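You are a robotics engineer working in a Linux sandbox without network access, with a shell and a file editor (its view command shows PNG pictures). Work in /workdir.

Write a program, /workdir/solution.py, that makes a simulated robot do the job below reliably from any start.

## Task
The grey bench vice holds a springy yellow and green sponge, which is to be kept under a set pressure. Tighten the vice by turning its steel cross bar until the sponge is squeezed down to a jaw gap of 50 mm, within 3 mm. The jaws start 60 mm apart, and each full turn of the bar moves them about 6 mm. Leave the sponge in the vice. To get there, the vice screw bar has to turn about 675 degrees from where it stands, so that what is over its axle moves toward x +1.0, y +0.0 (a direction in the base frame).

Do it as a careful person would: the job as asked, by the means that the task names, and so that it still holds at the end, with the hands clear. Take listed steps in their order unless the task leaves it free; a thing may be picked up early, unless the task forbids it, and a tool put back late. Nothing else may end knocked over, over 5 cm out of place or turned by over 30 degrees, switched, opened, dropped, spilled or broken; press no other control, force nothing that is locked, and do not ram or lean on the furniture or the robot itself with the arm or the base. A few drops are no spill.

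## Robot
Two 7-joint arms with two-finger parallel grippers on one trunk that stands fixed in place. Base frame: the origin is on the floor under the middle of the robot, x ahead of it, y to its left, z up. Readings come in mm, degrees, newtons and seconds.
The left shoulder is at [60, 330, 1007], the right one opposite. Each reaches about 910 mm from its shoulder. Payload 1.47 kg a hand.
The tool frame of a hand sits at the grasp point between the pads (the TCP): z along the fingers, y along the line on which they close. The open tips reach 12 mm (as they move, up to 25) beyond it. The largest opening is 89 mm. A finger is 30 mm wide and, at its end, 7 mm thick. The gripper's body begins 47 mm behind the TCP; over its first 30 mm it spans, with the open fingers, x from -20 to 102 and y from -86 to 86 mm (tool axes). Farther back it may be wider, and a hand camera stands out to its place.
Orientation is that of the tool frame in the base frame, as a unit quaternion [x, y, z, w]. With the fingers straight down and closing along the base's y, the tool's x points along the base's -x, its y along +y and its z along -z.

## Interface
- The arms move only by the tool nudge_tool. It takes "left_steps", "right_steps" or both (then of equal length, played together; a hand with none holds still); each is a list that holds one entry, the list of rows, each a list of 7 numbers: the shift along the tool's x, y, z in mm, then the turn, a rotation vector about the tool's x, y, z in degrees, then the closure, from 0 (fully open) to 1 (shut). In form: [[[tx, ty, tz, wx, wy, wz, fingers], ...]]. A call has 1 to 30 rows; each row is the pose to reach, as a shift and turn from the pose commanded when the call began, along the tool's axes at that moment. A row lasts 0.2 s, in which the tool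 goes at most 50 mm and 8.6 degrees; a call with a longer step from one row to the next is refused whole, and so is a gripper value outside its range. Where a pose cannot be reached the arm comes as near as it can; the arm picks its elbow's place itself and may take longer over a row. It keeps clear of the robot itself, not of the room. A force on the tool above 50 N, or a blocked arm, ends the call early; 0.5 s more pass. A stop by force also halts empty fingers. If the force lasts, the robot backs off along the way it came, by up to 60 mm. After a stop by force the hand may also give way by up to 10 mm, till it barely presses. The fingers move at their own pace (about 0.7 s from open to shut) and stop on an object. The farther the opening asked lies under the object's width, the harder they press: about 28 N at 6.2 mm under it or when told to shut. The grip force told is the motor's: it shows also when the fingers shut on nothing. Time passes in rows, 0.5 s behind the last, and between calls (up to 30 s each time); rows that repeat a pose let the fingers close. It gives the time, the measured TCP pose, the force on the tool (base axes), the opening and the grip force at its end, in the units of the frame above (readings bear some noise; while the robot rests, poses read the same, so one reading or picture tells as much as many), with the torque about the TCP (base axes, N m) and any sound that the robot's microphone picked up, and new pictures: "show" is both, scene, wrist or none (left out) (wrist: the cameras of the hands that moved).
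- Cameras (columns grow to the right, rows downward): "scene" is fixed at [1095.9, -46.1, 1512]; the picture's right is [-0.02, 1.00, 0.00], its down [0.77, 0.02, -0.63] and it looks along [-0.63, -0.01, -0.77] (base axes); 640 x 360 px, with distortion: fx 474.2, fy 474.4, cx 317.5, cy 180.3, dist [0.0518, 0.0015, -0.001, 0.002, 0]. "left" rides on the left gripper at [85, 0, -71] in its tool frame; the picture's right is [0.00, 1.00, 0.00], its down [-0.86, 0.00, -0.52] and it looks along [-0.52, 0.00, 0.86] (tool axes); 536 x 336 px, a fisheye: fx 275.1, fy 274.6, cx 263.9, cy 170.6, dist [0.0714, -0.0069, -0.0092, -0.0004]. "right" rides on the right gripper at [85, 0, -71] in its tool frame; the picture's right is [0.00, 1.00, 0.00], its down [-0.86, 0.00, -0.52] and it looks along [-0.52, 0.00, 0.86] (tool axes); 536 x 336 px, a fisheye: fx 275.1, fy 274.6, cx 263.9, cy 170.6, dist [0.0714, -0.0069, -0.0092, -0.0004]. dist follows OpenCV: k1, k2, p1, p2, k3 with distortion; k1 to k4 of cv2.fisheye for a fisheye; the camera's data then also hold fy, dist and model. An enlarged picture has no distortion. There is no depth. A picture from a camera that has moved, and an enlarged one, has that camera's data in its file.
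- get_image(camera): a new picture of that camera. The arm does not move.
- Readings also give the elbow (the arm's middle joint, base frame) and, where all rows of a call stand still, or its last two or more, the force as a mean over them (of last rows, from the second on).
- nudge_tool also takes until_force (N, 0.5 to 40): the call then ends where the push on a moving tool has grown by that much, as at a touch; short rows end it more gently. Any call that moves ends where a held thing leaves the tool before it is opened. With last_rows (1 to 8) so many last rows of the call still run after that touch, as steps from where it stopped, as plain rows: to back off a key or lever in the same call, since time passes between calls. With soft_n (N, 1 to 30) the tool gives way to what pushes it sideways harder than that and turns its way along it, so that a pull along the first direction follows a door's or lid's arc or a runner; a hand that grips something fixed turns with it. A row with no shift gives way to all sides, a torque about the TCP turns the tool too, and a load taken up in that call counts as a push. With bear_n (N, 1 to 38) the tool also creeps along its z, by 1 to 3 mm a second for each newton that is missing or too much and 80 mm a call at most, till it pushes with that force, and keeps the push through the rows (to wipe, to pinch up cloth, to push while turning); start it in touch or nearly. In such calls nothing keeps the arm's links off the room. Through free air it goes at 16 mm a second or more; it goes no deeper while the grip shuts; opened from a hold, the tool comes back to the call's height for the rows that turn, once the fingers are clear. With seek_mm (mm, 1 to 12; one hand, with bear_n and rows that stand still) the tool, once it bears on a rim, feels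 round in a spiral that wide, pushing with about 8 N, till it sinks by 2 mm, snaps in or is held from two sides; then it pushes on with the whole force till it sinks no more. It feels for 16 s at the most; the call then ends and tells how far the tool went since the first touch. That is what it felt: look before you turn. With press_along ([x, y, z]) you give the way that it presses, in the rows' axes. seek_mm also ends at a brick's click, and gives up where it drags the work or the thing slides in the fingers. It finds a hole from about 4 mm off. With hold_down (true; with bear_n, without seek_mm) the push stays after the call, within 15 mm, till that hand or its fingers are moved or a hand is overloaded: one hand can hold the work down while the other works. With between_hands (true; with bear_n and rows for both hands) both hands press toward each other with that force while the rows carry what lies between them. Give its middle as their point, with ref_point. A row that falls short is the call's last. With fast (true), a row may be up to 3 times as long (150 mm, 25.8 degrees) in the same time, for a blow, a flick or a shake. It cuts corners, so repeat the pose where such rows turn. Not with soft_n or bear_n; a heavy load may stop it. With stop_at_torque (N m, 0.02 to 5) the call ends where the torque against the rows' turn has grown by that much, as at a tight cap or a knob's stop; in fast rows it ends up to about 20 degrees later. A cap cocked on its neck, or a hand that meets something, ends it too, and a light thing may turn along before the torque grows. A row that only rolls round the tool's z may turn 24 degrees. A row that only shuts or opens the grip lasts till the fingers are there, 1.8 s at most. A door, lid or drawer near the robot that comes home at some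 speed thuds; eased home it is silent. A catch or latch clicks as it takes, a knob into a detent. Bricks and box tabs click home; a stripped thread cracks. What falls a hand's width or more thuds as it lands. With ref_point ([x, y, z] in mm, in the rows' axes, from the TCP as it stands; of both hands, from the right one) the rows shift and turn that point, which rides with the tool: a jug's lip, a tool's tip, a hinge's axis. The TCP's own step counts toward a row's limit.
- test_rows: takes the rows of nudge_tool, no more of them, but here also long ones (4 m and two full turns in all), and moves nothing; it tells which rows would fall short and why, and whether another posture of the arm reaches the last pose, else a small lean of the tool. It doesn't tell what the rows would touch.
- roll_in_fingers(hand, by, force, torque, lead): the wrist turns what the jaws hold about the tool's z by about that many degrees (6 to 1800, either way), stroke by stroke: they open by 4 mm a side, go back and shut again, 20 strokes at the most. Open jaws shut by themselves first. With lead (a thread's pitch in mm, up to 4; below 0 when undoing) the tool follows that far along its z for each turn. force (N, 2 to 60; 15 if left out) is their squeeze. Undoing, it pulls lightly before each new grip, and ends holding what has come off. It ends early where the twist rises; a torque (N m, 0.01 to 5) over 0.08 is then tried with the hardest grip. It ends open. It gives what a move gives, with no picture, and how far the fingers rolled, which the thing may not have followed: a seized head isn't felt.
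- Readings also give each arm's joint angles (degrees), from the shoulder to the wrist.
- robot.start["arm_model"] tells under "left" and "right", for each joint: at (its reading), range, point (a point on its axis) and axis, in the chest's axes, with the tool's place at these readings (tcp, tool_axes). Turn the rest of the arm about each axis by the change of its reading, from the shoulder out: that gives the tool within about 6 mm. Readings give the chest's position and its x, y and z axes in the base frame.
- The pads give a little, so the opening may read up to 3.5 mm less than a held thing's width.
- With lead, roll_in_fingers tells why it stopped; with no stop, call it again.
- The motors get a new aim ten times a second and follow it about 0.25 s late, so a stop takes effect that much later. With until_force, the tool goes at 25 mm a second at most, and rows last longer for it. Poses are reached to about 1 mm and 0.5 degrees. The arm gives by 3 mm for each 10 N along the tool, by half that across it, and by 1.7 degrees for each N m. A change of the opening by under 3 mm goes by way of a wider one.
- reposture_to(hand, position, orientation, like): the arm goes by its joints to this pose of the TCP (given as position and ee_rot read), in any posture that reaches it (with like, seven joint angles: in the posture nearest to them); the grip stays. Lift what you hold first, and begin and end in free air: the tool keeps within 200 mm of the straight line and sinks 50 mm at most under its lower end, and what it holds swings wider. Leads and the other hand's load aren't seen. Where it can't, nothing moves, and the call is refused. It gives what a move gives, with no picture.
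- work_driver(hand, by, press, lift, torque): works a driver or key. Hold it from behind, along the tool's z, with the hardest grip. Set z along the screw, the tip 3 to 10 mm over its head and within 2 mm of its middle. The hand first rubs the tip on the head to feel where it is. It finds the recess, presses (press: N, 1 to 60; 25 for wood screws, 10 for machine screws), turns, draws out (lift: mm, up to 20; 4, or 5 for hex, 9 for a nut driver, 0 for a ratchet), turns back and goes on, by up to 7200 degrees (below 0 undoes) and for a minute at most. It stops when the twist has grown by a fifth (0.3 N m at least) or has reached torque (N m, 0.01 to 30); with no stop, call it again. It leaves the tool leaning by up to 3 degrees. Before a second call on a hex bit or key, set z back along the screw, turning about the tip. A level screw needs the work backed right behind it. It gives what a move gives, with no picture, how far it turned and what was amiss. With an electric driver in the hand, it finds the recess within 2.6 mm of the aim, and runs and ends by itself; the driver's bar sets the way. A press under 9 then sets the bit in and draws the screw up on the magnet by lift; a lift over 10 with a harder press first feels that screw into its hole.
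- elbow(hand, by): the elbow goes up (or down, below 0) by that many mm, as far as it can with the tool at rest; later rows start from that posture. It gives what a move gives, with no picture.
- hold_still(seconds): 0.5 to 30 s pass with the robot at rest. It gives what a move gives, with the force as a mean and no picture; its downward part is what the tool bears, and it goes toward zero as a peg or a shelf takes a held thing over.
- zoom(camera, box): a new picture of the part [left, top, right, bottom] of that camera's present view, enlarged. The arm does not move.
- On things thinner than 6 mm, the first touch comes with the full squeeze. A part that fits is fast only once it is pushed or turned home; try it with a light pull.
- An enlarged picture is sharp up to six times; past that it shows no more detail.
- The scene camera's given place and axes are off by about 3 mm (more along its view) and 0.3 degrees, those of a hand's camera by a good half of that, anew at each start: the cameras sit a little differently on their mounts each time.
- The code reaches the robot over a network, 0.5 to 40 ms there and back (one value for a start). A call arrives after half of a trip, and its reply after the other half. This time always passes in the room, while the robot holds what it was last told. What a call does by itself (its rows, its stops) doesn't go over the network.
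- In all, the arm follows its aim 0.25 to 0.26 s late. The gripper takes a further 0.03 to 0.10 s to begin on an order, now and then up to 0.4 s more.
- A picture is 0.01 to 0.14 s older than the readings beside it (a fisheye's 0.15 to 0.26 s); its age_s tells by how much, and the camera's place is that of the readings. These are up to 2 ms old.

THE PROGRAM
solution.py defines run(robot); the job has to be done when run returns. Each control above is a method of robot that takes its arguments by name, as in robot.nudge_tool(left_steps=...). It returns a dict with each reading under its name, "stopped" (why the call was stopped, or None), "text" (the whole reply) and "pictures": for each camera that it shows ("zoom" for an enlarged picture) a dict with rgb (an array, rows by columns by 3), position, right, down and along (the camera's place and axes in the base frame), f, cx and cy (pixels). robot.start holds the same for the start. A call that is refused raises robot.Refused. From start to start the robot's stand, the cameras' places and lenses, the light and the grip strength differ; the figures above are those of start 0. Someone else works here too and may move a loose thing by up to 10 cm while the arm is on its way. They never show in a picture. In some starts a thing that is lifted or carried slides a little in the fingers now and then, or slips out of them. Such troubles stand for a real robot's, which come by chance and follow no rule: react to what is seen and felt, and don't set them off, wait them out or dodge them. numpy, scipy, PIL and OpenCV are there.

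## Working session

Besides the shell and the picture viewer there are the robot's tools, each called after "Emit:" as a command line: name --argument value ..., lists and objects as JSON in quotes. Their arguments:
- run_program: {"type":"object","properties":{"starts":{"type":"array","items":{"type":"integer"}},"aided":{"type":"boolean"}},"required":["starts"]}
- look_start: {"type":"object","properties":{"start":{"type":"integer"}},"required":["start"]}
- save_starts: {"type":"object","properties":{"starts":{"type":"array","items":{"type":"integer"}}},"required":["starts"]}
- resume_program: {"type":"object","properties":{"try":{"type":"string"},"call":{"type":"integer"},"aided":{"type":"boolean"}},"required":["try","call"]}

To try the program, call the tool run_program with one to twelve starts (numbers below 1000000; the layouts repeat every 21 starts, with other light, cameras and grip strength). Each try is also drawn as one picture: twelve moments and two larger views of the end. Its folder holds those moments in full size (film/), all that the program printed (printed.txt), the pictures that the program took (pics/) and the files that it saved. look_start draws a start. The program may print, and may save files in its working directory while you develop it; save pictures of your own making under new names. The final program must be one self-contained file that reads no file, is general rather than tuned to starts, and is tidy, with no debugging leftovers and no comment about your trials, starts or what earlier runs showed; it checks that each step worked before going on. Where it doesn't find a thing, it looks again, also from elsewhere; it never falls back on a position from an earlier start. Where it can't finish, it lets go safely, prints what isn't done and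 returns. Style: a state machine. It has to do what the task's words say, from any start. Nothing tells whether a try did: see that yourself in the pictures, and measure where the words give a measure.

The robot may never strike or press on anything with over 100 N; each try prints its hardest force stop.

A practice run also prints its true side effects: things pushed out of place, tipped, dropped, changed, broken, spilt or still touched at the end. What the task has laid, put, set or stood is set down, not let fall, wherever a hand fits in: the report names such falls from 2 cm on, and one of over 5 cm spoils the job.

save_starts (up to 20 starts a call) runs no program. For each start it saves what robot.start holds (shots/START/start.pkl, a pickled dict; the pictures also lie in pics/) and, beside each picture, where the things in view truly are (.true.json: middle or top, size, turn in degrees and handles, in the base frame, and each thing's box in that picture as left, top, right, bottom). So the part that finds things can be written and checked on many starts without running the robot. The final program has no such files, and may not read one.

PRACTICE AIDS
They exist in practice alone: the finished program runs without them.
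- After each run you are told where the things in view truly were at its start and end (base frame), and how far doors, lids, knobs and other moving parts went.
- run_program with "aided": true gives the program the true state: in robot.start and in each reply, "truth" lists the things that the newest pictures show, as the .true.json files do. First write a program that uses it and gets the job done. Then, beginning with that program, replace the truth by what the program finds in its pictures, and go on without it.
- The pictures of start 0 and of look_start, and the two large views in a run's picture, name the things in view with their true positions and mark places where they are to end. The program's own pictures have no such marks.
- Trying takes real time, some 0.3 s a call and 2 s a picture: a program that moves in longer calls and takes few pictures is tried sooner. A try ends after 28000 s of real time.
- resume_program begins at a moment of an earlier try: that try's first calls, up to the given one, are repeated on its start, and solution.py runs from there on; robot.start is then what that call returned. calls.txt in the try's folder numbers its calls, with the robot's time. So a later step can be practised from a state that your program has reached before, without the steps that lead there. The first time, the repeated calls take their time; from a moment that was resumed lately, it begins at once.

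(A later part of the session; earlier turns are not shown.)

Emit:
run_program --starts '[1036,2037,3038,4039,5040,6041,7042,8043,9044,10045,11046,12047]'

```text
start 1036: the program ran to its end; ended at 93 s after 43 calls; force stops 0; side effects: none; picture: runs/011_start1036/film.png
truly, at the start (base frame, mm): vice screw bar middle [730.0, -70.0, 846.0], turned to 3600.0 degrees (shut 0.0, open 4680.0); sponge middle [729.0, 40.0, 878.0]; vice jaw middle [730.0, 4.0, 870.0], slid to 60.0 (shut 0.0, open 80.0)
truly, at the end (base frame, mm): vice screw bar middle [730.0, -59.0, 846.0], turned to 2929.2 degrees (shut 0.0, open 4680.0); sponge middle [729.0, 40.0, 878.0]; vice jaw middle [730.0, 16.0, 870.0], slid to 48.8 (shut 0.0, open 80.0)
truly, parts that move: vice screw bar turns from 0 (shut) to 4680 (open) degrees: 3600 at the start, 2929.2 to 3600 on the way, 2929.2 at the end; vice jaw slides from 0 (shut) to 80 (open) mm: 60 at the start, 48.8 to 60 on the way, 48.8 at the end; top tool cabinet drawer slides from 0 (shut) to 375 (open) mm: 0 at the start, 0 to 0 on the way, 0 at the end; second tool cabinet drawer slides from 0 (shut) to 375 (open) mm: 0 at the start, 0 to 0 on the way, 0 at the end
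Vice found, with its hub at [731. -74. 844.]: the gap is 60.0 mm by the jaw's travel and 62.7 mm between the plates' edges.
Cranked 180 degrees: the gap is 57.6 mm by the jaw's travel and 60.3 mm between the plates' edges.
Cranked 180 degrees: the gap is 54.7 mm by the jaw's travel and 57.4 mm between the plates' edges.
Cranked 180 degrees: the gap is 51.8 mm by the jaw's travel and 54.5 mm between the plates' edges.
Cranked 165 degrees: the gap is 49.0 mm by the jaw's travel and 51.7 mm between the plates' edges.
Done, with the sponge in the vice: the gap is 48.9 mm by the jaw's travel and 51.6 mm between the plates' edges.

start 2037: the program ran to its end; ended at 96 s after 43 calls; force stops 0; side effects: none; picture: runs/011_start2037/film.png
truly, at the start (base frame, mm): vice screw bar middle [780.0, 30.0, 846.0], turned to 3600.0 degrees (shut 0.0, open 4680.0); sponge middle [779.0, 140.0, 878.0]; blue shop rag middle [801.0, 456.0, 801.0]; vice jaw middle [780.0, 104.0, 870.0], slid to 60.0 (shut 0.0, open 80.0); short walnut brace middle [750.0, 630.0, 815.0], turned -74.0 degrees; tape measure middle [970.0, 250.0, 833.0], turned -20.0 degrees
truly, at the end (base frame, mm): vice screw bar middle [780.0, 41.0, 846.0], turned to 2920.0 degrees (shut 0.0, open 4680.0); sponge middle [779.0, 140.0, 878.0]; vice jaw middle [780.0, 116.0, 870.0], slid to 48.7 (shut 0.0, open 80.0)
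truly, parts that move: vice screw bar turns from 0 (shut) to 4680 (open) degrees: 3600 at the start, 2920 to 3600 on the way, 2920 at the end; vice jaw slides from 0 (shut) to 80 (open) mm: 60 at the start, 48.7 to 60 on the way, 48.7 at the end; top tool cabinet drawer slides from 0 (shut) to 375 (open) mm: 0 at the start, 0 to 0 on the way, 0 at the end; second tool cabinet drawer slides from 0 (shut) to 375 (open) mm: 0 at the start, 0 to 0 on the way, 0 at the end
Vice found, with its hub at [781.  26. 843.]: the gap is 60.0 mm by the jaw's travel and 62.9 mm between the plates' edges.
Cranked 180 degrees: the gap is 57.8 mm by the jaw's travel and 60.7 mm between the plates' edges.
Cranked 180 degrees: the gap is 54.5 mm by the jaw's travel and 57.4 mm between the plates' edges.
Cranked 180 degrees: the gap is 51.8 mm by the jaw's travel and 54.7 mm between the plates' edges.
Cranked 168 degrees: the gap is 48.8 mm by the jaw's travel and 51.7 mm between the plates' edges.
Done, with the sponge in the vice: the gap is 48.7 mm by the jaw's travel and 51.6 mm between the plates' edges.

start 3038: the program ran to its end; ended at 93 s after 43 calls; force stops 0; side effects: none; picture: runs/011_start3038/film.png
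truly, at the start (base frame, mm): vice screw bar middle [730.0, -70.0, 846.0], turned to 3600.0 degrees (shut 0.0, open 4680.0); sponge middle [729.0, 40.0, 878.0]; blue shop rag middle [751.0, 356.0, 801.0]; vice jaw middle [730.0, 4.0, 870.0], slid to 60.0 (shut 0.0, open 80.0); short walnut brace middle [700.0, 530.0, 815.0], turned -74.0 degrees; tape measure middle [920.0, 150.0, 833.0], turned -20.0 degrees
truly, at the end (base frame, mm): vice screw bar middle [730.0, -59.0, 846.0], turned to 2937.1 degrees (shut 0.0, open 4680.0); sponge middle [729.0, 40.0, 878.0]; vice jaw middle [730.0, 15.0, 870.0], slid to 49.0 (shut 0.0, open 80.0)
truly, parts that move: vice screw bar turns from 0 (shut) to 4680 (open) degrees: 3600 at the start, 2937.1 to 3600 on the way, 2937.1 at the end; vice jaw slides from 0 (shut) to 80 (open) mm: 60 at the start, 49 to 60 on the way, 49 at the end; top tool cabinet drawer slides from 0 (shut) to 375 (open) mm: 0 at the start, 0 to 0 on the way, 0 at the end; second tool cabinet drawer slides from 0 (shut) to 375 (open) mm: 0 at the start, 0 to 0 on the way, 0 at the end
Vice found, with its hub at [727. -74. 847.]: the gap is 60.0 mm by the jaw's travel and 63.6 mm between the plates' edges.
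Cranked 180 degrees: the gap is 57.6 mm by the jaw's travel and 61.1 mm between the plates' edges.
Cranked 180 degrees: the gap is 54.5 mm by the jaw's travel and 58.0 mm between the plates' edges.
Cranked 180 degrees: the gap is 51.6 mm by the jaw's travel and 55.2 mm between the plates' edges.
Cranked 156 degrees: the gap is 48.8 mm by the jaw's travel and 52.4 mm between the plates' edges.
Done, with the sponge in the vice: the gap is 48.8 mm by the jaw's travel and 52.4 mm between the plates' edges.

start 4039: the program ran to its end; ended at 95 s after 43 calls; force stops 0; side effects: none; picture: runs/011_start4039/film.png
truly, at the start (base frame, mm): vice screw bar middle [730.0, -70.0, 846.0], turned to 3600.0 degrees (shut 0.0, open 4680.0); sponge middle [729.0, 40.0, 878.0]; vice jaw middle [730.0, 4.0, 870.0], slid to 60.0 (shut 0.0, open 80.0); blue shop rag middle [751.0, 356.0, 801.0]
truly, at the end (base frame, mm): vice screw bar middle [730.0, -59.0, 846.0], turned to 2938.7 degrees (shut 0.0, open 4680.0); sponge middle [729.0, 40.0, 878.0]; vice jaw middle [730.0, 15.0, 870.0], slid to 49.0 (shut 0.0, open 80.0)
truly, parts that move: vice screw bar turns from 0 (shut) to 4680 (open) degrees: 3600 at the start, 2938.7 to 3600 on the way, 2938.7 at the end; vice jaw slides from 0 (shut) to 80 (open) mm: 60 at the start, 49 to 60 on the way, 49 at the end; top tool cabinet drawer slides from 0 (shut) to 375 (open) mm: 0 at the start, 0 to 0 on the way, 0 at the end; second tool cabinet drawer slides from 0 (shut) to 375 (open) mm: 0 at the start, 0 to 0 on the way, 0 at the end
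Vice found, with its hub at [730. -73. 844.]: the gap is 60.0 mm by the jaw's travel and 62.9 mm between the plates' edges.
Cranked 180 degrees: the gap is 57.6 mm by the jaw's travel and 60.5 mm between the plates' edges.
Cranked 180 degrees: the gap is 54.7 mm by the jaw's travel and 57.6 mm between the plates' edges.
Cranked 180 degrees: the gap is 51.7 mm by the jaw's travel and 54.6 mm between the plates' edges.
Cranked 159 degrees: the gap is 49.1 mm by the jaw's travel and 52.0 mm between the plates' edges.
Done, with the sponge in the vice: the gap is 49.1 mm by the jaw's travel and 52.0 mm between the plates' edges.

start 5040: the program ran to its end; ended at 97 s after 43 calls; force stops 0; side effects: none; picture: runs/011_start5040/film.png
truly, at the start (base frame, mm): vice screw bar middle [780.0, 30.0, 846.0], turned to 3600.0 degrees (shut 0.0, open 4680.0); sponge middle [779.0, 140.0, 878.0]; vice jaw middle [780.0, 104.0, 870.0], slid to 60.0 (shut 0.0, open 80.0)
truly, at the end (base frame, mm): vice screw bar middle [780.0, 41.0, 846.0], turned to 2922.0 degrees (shut 0.0, open 4680.0); sponge middle [779.0, 140.0, 878.0]; vice jaw middle [780.0, 116.0, 870.0], slid to 48.7 (shut 0.0, open 80.0)
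truly, parts that move: vice screw bar turns from 0 (shut) to 4680 (open) degrees: 3600 at the start, 2922 to 3600 on the way, 2922 at the end; vice jaw slides from 0 (shut) to 80 (open) mm: 60 at the start, 48.7 to 60 on the way, 48.7 at the end; top tool cabinet drawer slides from 0 (shut) to 375 (open) mm: 0 at the start, 0 to 0 on the way, 0 at the end; second tool cabinet drawer slides from 0 (shut) to 375 (open) mm: 0 at the start, 0 to 0 on the way, 0 at the end
Vice found, with its hub at [779.  26. 844.]: the gap is 60.0 mm by the jaw's travel and 63.0 mm between the plates' edges.
Cranked 180 degrees: the gap is 57.7 mm by the jaw's travel and 60.6 mm between the plates' edges.
Cranked 180 degrees: the gap is 54.3 mm by the jaw's travel and 57.3 mm between the plates' edges.
Cranked 180 degrees: the gap is 51.8 mm by the jaw's travel and 54.7 mm between the plates' edges.
Cranked 165 degrees: the gap is 48.7 mm by the jaw's travel and 51.7 mm between the plates' edges.
Done, with the sponge in the vice: the gap is 48.6 mm by the jaw's travel and 51.6 mm between the plates' edges.

start 6041: the program ran to its end; ended at 93 s after 43 calls; force stops 0; side effects: none; picture: runs/011_start6041/film.png
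truly, at the start (base frame, mm): vice screw bar middle [730.0, -70.0, 846.0], turned to 3600.0 degrees (shut 0.0, open 4680.0); sponge middle [729.0, 40.0, 878.0]; vice jaw middle [730.0, 4.0, 870.0], slid to 60.0 (shut 0.0, open 80.0)
truly, at the end (base frame, mm): vice screw bar middle [730.0, -59.0, 846.0], turned to 2934.4 degrees (shut 0.0, open 4680.0); sponge middle [729.0, 40.0, 878.0]; vice jaw middle [730.0, 16.0, 870.0], slid to 48.9 (shut 0.0, open 80.0)
truly, parts that move: vice screw bar turns from 0 (shut) to 4680 (open) degrees: 3600 at the start, 2934.4 to 3600 on the way, 2934.4 at the end; vice jaw slides from 0 (shut) to 80 (open) mm: 60 at the start, 48.9 to 60 on the way, 48.9 at the end; top tool cabinet drawer slides from 0 (shut) to 375 (open) mm: 0 at the start, 0 to 0 on the way, 0 at the end; second tool cabinet drawer slides from 0 (shut) to 375 (open) mm: 0 at the start, 0 to 0 on the way, 0 at the end
Vice found, with its hub at [729. -73. 845.]: the gap is 60.0 mm by the jaw's travel and 63.1 mm between the plates' edges.
Cranked 180 degrees: the gap is 57.7 mm by the jaw's travel and 60.8 mm between the plates' edges.
Cranked 180 degrees: the gap is 54.6 mm by the jaw's travel and 57.7 mm between the plates' edges.
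Cranked 180 degrees: the gap is 51.7 mm by the jaw's travel and 54.8 mm between the plates' edges.
Cranked 159 degrees: the gap is 49.0 mm by the jaw's travel and 52.1 mm between the plates' edges.
Done, with the sponge in the vice: the gap is 48.9 mm by the jaw's travel and 52.0 mm between the plates' edges.

start 7042: the program ran to its end; ended at 93 s after 43 calls; force stops 0; side effects: none; picture: runs/011_start7042/film.png
truly, at the start (base frame, mm): vice screw bar middle [730.0, -70.0, 846.0], turned to 3600.0 degrees (shut 0.0, open 4680.0); sponge middle [729.0, 40.0, 878.0]; vice jaw middle [730.0, 4.0, 870.0], slid to 60.0 (shut 0.0, open 80.0)
truly, at the end (base frame, mm): vice screw bar middle [730.0, -59.0, 846.0], turned to 2942.5 degrees (shut 0.0, open 4680.0); sponge middle [729.0, 40.0, 878.0]; vice jaw middle [730.0, 15.0, 870.0], slid to 49.0 (shut 0.0, open 80.0)
truly, parts that move: vice screw bar turns from 0 (shut) to 4680 (open) degrees: 3600 at the start, 2942.5 to 3600 on the way, 2942.5 at the end; vice jaw slides from 0 (shut) to 80 (open) mm: 60 at the start, 49 to 60 on the way, 49 at the end; top tool cabinet drawer slides from 0 (shut) to 375 (open) mm: 0 at the start, 0 to 0 on the way, 0 at the end; second tool cabinet drawer slides from 0 (shut) to 375 (open) mm: 0 at the start, 0 to 0 on the way, 0 at the end
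Vice found, with its hub at [732. -70. 843.]: the gap is 60.0 mm by the jaw's travel and 62.5 mm between the plates' edges.
Cranked 180 degrees: the gap is 57.6 mm by the jaw's travel and 60.1 mm between the plates' edges.
Cranked 180 degrees: the gap is 54.8 mm by the jaw's travel and 57.3 mm between the plates' edges.
Cranked 180 degrees: the gap is 51.6 mm by the jaw's travel and 54.1 mm between the plates' edges.
Cranked 156 degrees: the gap is 49.2 mm by the jaw's travel and 51.7 mm between the plates' edges.
Done, with the sponge in the vice: the gap is 49.2 mm by the jaw's travel and 51.7 mm between the plates' edges.

start 8043: the program ran to its end; ended at 93 s after 43 calls; force stops 0; side effects: none; picture: runs/011_start8043/film.png
truly, at the start (base frame, mm): vice screw bar middle [780.0, 30.0, 846.0], turned to 3600.0 degrees (shut 0.0, open 4680.0); sponge middle [779.0, 140.0, 878.0]; vice jaw middle [780.0, 104.0, 870.0], slid to 60.0 (shut 0.0, open 80.0)
truly, at the end (base frame, mm): vice screw bar middle [780.0, 41.0, 846.0], turned to 2928.3 degrees (shut 0.0, open 4680.0); sponge middle [779.0, 140.0, 878.0]; vice jaw middle [780.0, 116.0, 870.0], slid to 48.8 (shut 0.0, open 80.0)
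truly, parts that move: vice screw bar turns from 0 (shut) to 4680 (open) degrees: 3600 at the start, 2928.3 to 3600 on the way, 2928.3 at the end; vice jaw slides from 0 (shut) to 80 (open) mm: 60 at the start, 48.8 to 60 on the way, 48.8 at the end; top tool cabinet drawer slides from 0 (shut) to 375 (open) mm: 0 at the start, 0 to 0 on the way, 0 at the end; second tool cabinet drawer slides from 0 (shut) to 375 (open) mm: 0 at the start, 0 to 0 on the way, 0 at the end
Vice found, with its hub at [779.  28. 845.]: the gap is 60.0 mm by the jaw's travel and 63.0 mm between the plates' edges.
Cranked 180 degrees: the gap is 57.6 mm by the jaw's travel and 60.6 mm between the plates' edges.
Cranked 180 degrees: the gap is 54.6 mm by the jaw's travel and 57.5 mm between the plates' edges.
Cranked 180 degrees: the gap is 51.8 mm by the jaw's travel and 54.7 mm between the plates' edges.
Cranked 165 degrees: the gap is 48.9 mm by the jaw's travel and 51.8 mm between the plates' edges.
Done, with the sponge in the vice: the gap is 48.9 mm by the jaw's travel and 51.9 mm between the plates' edges.

start 9044: the program ran to its end; ended at 91 s after 43 calls; force stops 0; side effects: none; picture: runs/011_start9044/film.png
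truly, at the start (base frame, mm): vice screw bar middle [730.0, -70.0, 846.0], turned to 3600.0 degrees (shut 0.0, open 4680.0); sponge middle [729.0, 40.0, 878.0]; vice jaw middle [730.0, 4.0, 870.0], slid to 60.0 (shut 0.0, open 80.0)
truly, at the end (base frame, mm): vice screw bar middle [730.0, -59.0, 846.0], turned to 2928.5 degrees (shut 0.0, open 4680.0); sponge middle [729.0, 40.0, 878.0]; vice jaw middle [730.0, 16.0, 870.0], slid to 48.8 (shut 0.0, open 80.0)
truly, parts that move: vice screw bar turns from 0 (shut) to 4680 (open) degrees: 3600 at the start, 2928.5 to 3600 on the way, 2928.5 at the end; vice jaw slides from 0 (shut) to 80 (open) mm: 60 at the start, 48.8 to 60 on the way, 48.8 at the end; top tool cabinet drawer slides from 0 (shut) to 375 (open) mm: 0 at the start, 0 to 0 on the way, 0 at the end; second tool cabinet drawer slides from 0 (shut) to 375 (open) mm: 0 at the start, 0 to 0 on the way, 0 at the end
Vice found, with its hub at [732. -72. 844.]: the gap is 60.0 mm by the jaw's travel and 62.8 mm between the plates' edges.
Cranked 180 degrees: the gap is 57.7 mm by the jaw's travel and 60.4 mm between the plates' edges.
Cranked 180 degrees: the gap is 54.6 mm by the jaw's travel and 57.3 mm between the plates' edges.
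Cranked 180 degrees: the gap is 51.8 mm by the jaw's travel and 54.5 mm between the plates' edges.
Cranked 165 degrees: the gap is 48.9 mm by the jaw's travel and 51.6 mm between the plates' edges.
Done, with the sponge in the vice: the gap is 48.8 mm by the jaw's travel and 51.6 mm between the plates' edges.

start 10045: the program ran to its end; ended at 94 s after 43 calls; force stops 0; side effects: none; picture: runs/011_start10045/film.png
truly, at the start (base frame, mm): vice screw bar middle [730.0, -70.0, 846.0], turned to 3600.0 degrees (shut 0.0, open 4680.0); sponge middle [729.0, 40.0, 878.0]; vice jaw middle [730.0, 4.0, 870.0], slid to 60.0 (shut 0.0, open 80.0)
truly, at the end (base frame, mm): vice screw bar middle [730.0, -59.0, 846.0], turned to 2929.3 degrees (shut 0.0, open 4680.0); sponge middle [729.0, 40.0, 878.0]; vice jaw middle [730.0, 16.0, 870.0], slid to 48.8 (shut 0.0, open 80.0)
truly, parts that move: vice screw bar turns from 0 (shut) to 4680 (open) degrees: 3600 at the start, 2929.3 to 3600 on the way, 2929.3 at the end; vice jaw slides from 0 (shut) to 80 (open) mm: 60 at the start, 48.8 to 60 on the way, 48.8 at the end; top tool cabinet drawer slides from 0 (shut) to 375 (open) mm: 0 at the start, 0 to 0 on the way, 0 at the end; second tool cabinet drawer slides from 0 (shut) to 375 (open) mm: 0 at the start, 0 to 0 on the way, 0 at the end
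Vice found, with its hub at [729. -72. 844.]: the gap is 60.0 mm by the jaw's travel and 63.0 mm between the plates' edges.
Cranked 180 degrees: the gap is 57.7 mm by the jaw's travel and 60.7 mm between the plates' edges.
Cranked 180 degrees: the gap is 54.6 mm by the jaw's travel and 57.5 mm between the plates' edges.
Cranked 180 degrees: the gap is 51.7 mm by the jaw's travel and 54.7 mm between the plates' edges.
Cranked 162 degrees: the gap is 48.9 mm by the jaw's travel and 51.8 mm between the plates' edges.
Done, with the sponge in the vice: the gap is 48.9 mm by the jaw's travel and 51.8 mm between the plates' edges.

start 11046: the program ran to its end; ended at 97 s after 43 calls; force stops 0; side effects: none; picture: runs/011_start11046/film.png
truly, at the start (base frame, mm): vice screw bar middle [780.0, 30.0, 846.0], turned to 3600.0 degrees (shut 0.0, open 4680.0); sponge middle [779.0, 140.0, 878.0]; vice jaw middle [780.0, 104.0, 870.0], slid to 60.0 (shut 0.0, open 80.0); blue shop rag middle [801.0, 456.0, 801.0]; short walnut brace middle [750.0, 630.0, 815.0], turned -74.0 degrees; tape measure middle [970.0, 250.0, 833.0], turned -20.0 degrees
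truly, at the end (base frame, mm): vice screw bar middle [780.0, 41.0, 846.0], turned to 2936.7 degrees (shut 0.0, open 4680.0); sponge middle [779.0, 140.0, 878.0]; vice jaw middle [780.0, 115.0, 870.0], slid to 48.9 (shut 0.0, open 80.0)
truly, parts that move: vice screw bar turns from 0 (shut) to 4680 (open) degrees: 3600 at the start, 2936.7 to 3600 on the way, 2936.7 at the end; vice jaw slides from 0 (shut) to 80 (open) mm: 60 at the start, 48.9 to 60 on the way, 48.9 at the end; top tool cabinet drawer slides from 0 (shut) to 375 (open) mm: 0 at the start, 0 to 0 on the way, 0 at the end; second tool cabinet drawer slides from 0 (shut) to 375 (open) mm: 0 at the start, 0 to 0 on the way, 0 at the end
Vice found, with its hub at [777.  27. 843.]: the gap is 60.0 mm by the jaw's travel and 62.9 mm between the plates' edges.
Cranked 180 degrees: the gap is 57.7 mm by the jaw's travel and 60.6 mm between the plates' edges.
Cranked 180 degrees: the gap is 54.7 mm by the jaw's travel and 57.6 mm between the plates' edges.
Cranked 180 degrees: the gap is 51.7 mm by the jaw's travel and 54.6 mm between the plates' edges.
Cranked 159 degrees: the gap is 49.1 mm by the jaw's travel and 52.0 mm between the plates' edges.
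Done, with the sponge in the vice: the gap is 49.1 mm by the jaw's travel and 52.0 mm between the plates' edges.

start 12047: the program ran to its end; ended at 94 s after 43 calls; force stops 0; side effects: none; picture: runs/011_start12047/film.png
truly, at the start (base frame, mm): vice screw bar middle [730.0, -70.0, 846.0], turned to 3600.0 degrees (shut 0.0, open 4680.0); sponge middle [729.0, 40.0, 878.0]; vice jaw middle [730.0, 4.0, 870.0], slid to 60.0 (shut 0.0, open 80.0); blue shop rag middle [751.0, 356.0, 801.0]
truly, at the end (base frame, mm): vice screw bar middle [730.0, -59.0, 846.0], turned to 2932.6 degrees (shut 0.0, open 4680.0); sponge middle [729.0, 40.0, 878.0]; vice jaw middle [730.0, 16.0, 870.0], slid to 48.9 (shut 0.0, open 80.0)
truly, parts that move: vice screw bar turns from 0 (shut) to 4680 (open) degrees: 3600 at the start, 2932.6 to 3600 on the way, 2932.6 at the end; vice jaw slides from 0 (shut) to 80 (open) mm: 60 at the start, 48.9 to 60 on the way, 48.9 at the end; top tool cabinet drawer slides from 0 (shut) to 375 (open) mm: 0 at the start, 0 to 0 on the way, 0 at the end; second tool cabinet drawer slides from 0 (shut) to 375 (open) mm: 0 at the start, 0 to 0 on the way, 0 at the end
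Vice found, with its hub at [731. -75. 843.]: the gap is 60.0 mm by the jaw's travel and 63.1 mm between the plates' edges.
Cranked 180 degrees: the gap is 57.7 mm by the jaw's travel and 60.7 mm between the plates' edges.
Cranked 180 degrees: the gap is 54.5 mm by the jaw's travel and 57.6 mm between the plates' edges.
Cranked 180 degrees: the gap is 51.7 mm by the jaw's travel and 54.7 mm between the plates' edges.
Cranked 159 degrees: the gap is 48.9 mm by the jaw's travel and 52.0 mm between the plates' edges.
Done, with the sponge in the vice: the gap is 48.9 mm by the jaw's travel and 52.0 mm between the plates' edges.
```

View /workdir/runs/011_start11046/film.png

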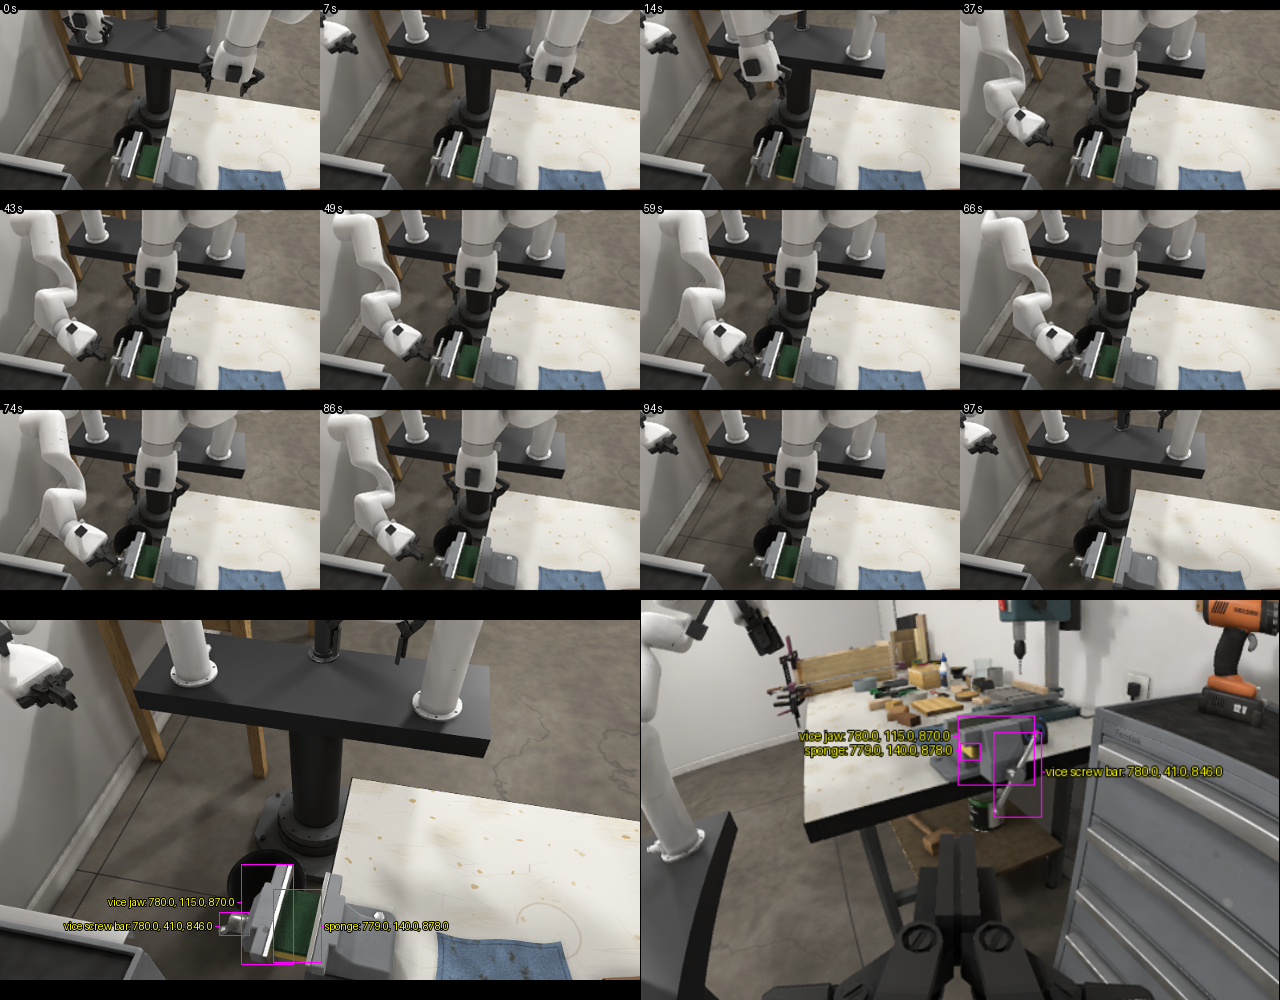

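```bash
cd /workdir && cmp solution.py dev/main.py && cmp solution.py runs/011_start12047/solution.py && echo same && grep -nE "truth|open\(|pickle|imwrite|np\.load" solution.py; grep -l "Trying again\|Not done" runs/01[01]_start*/printed.txt | wc -l
```

```text
same
0
```

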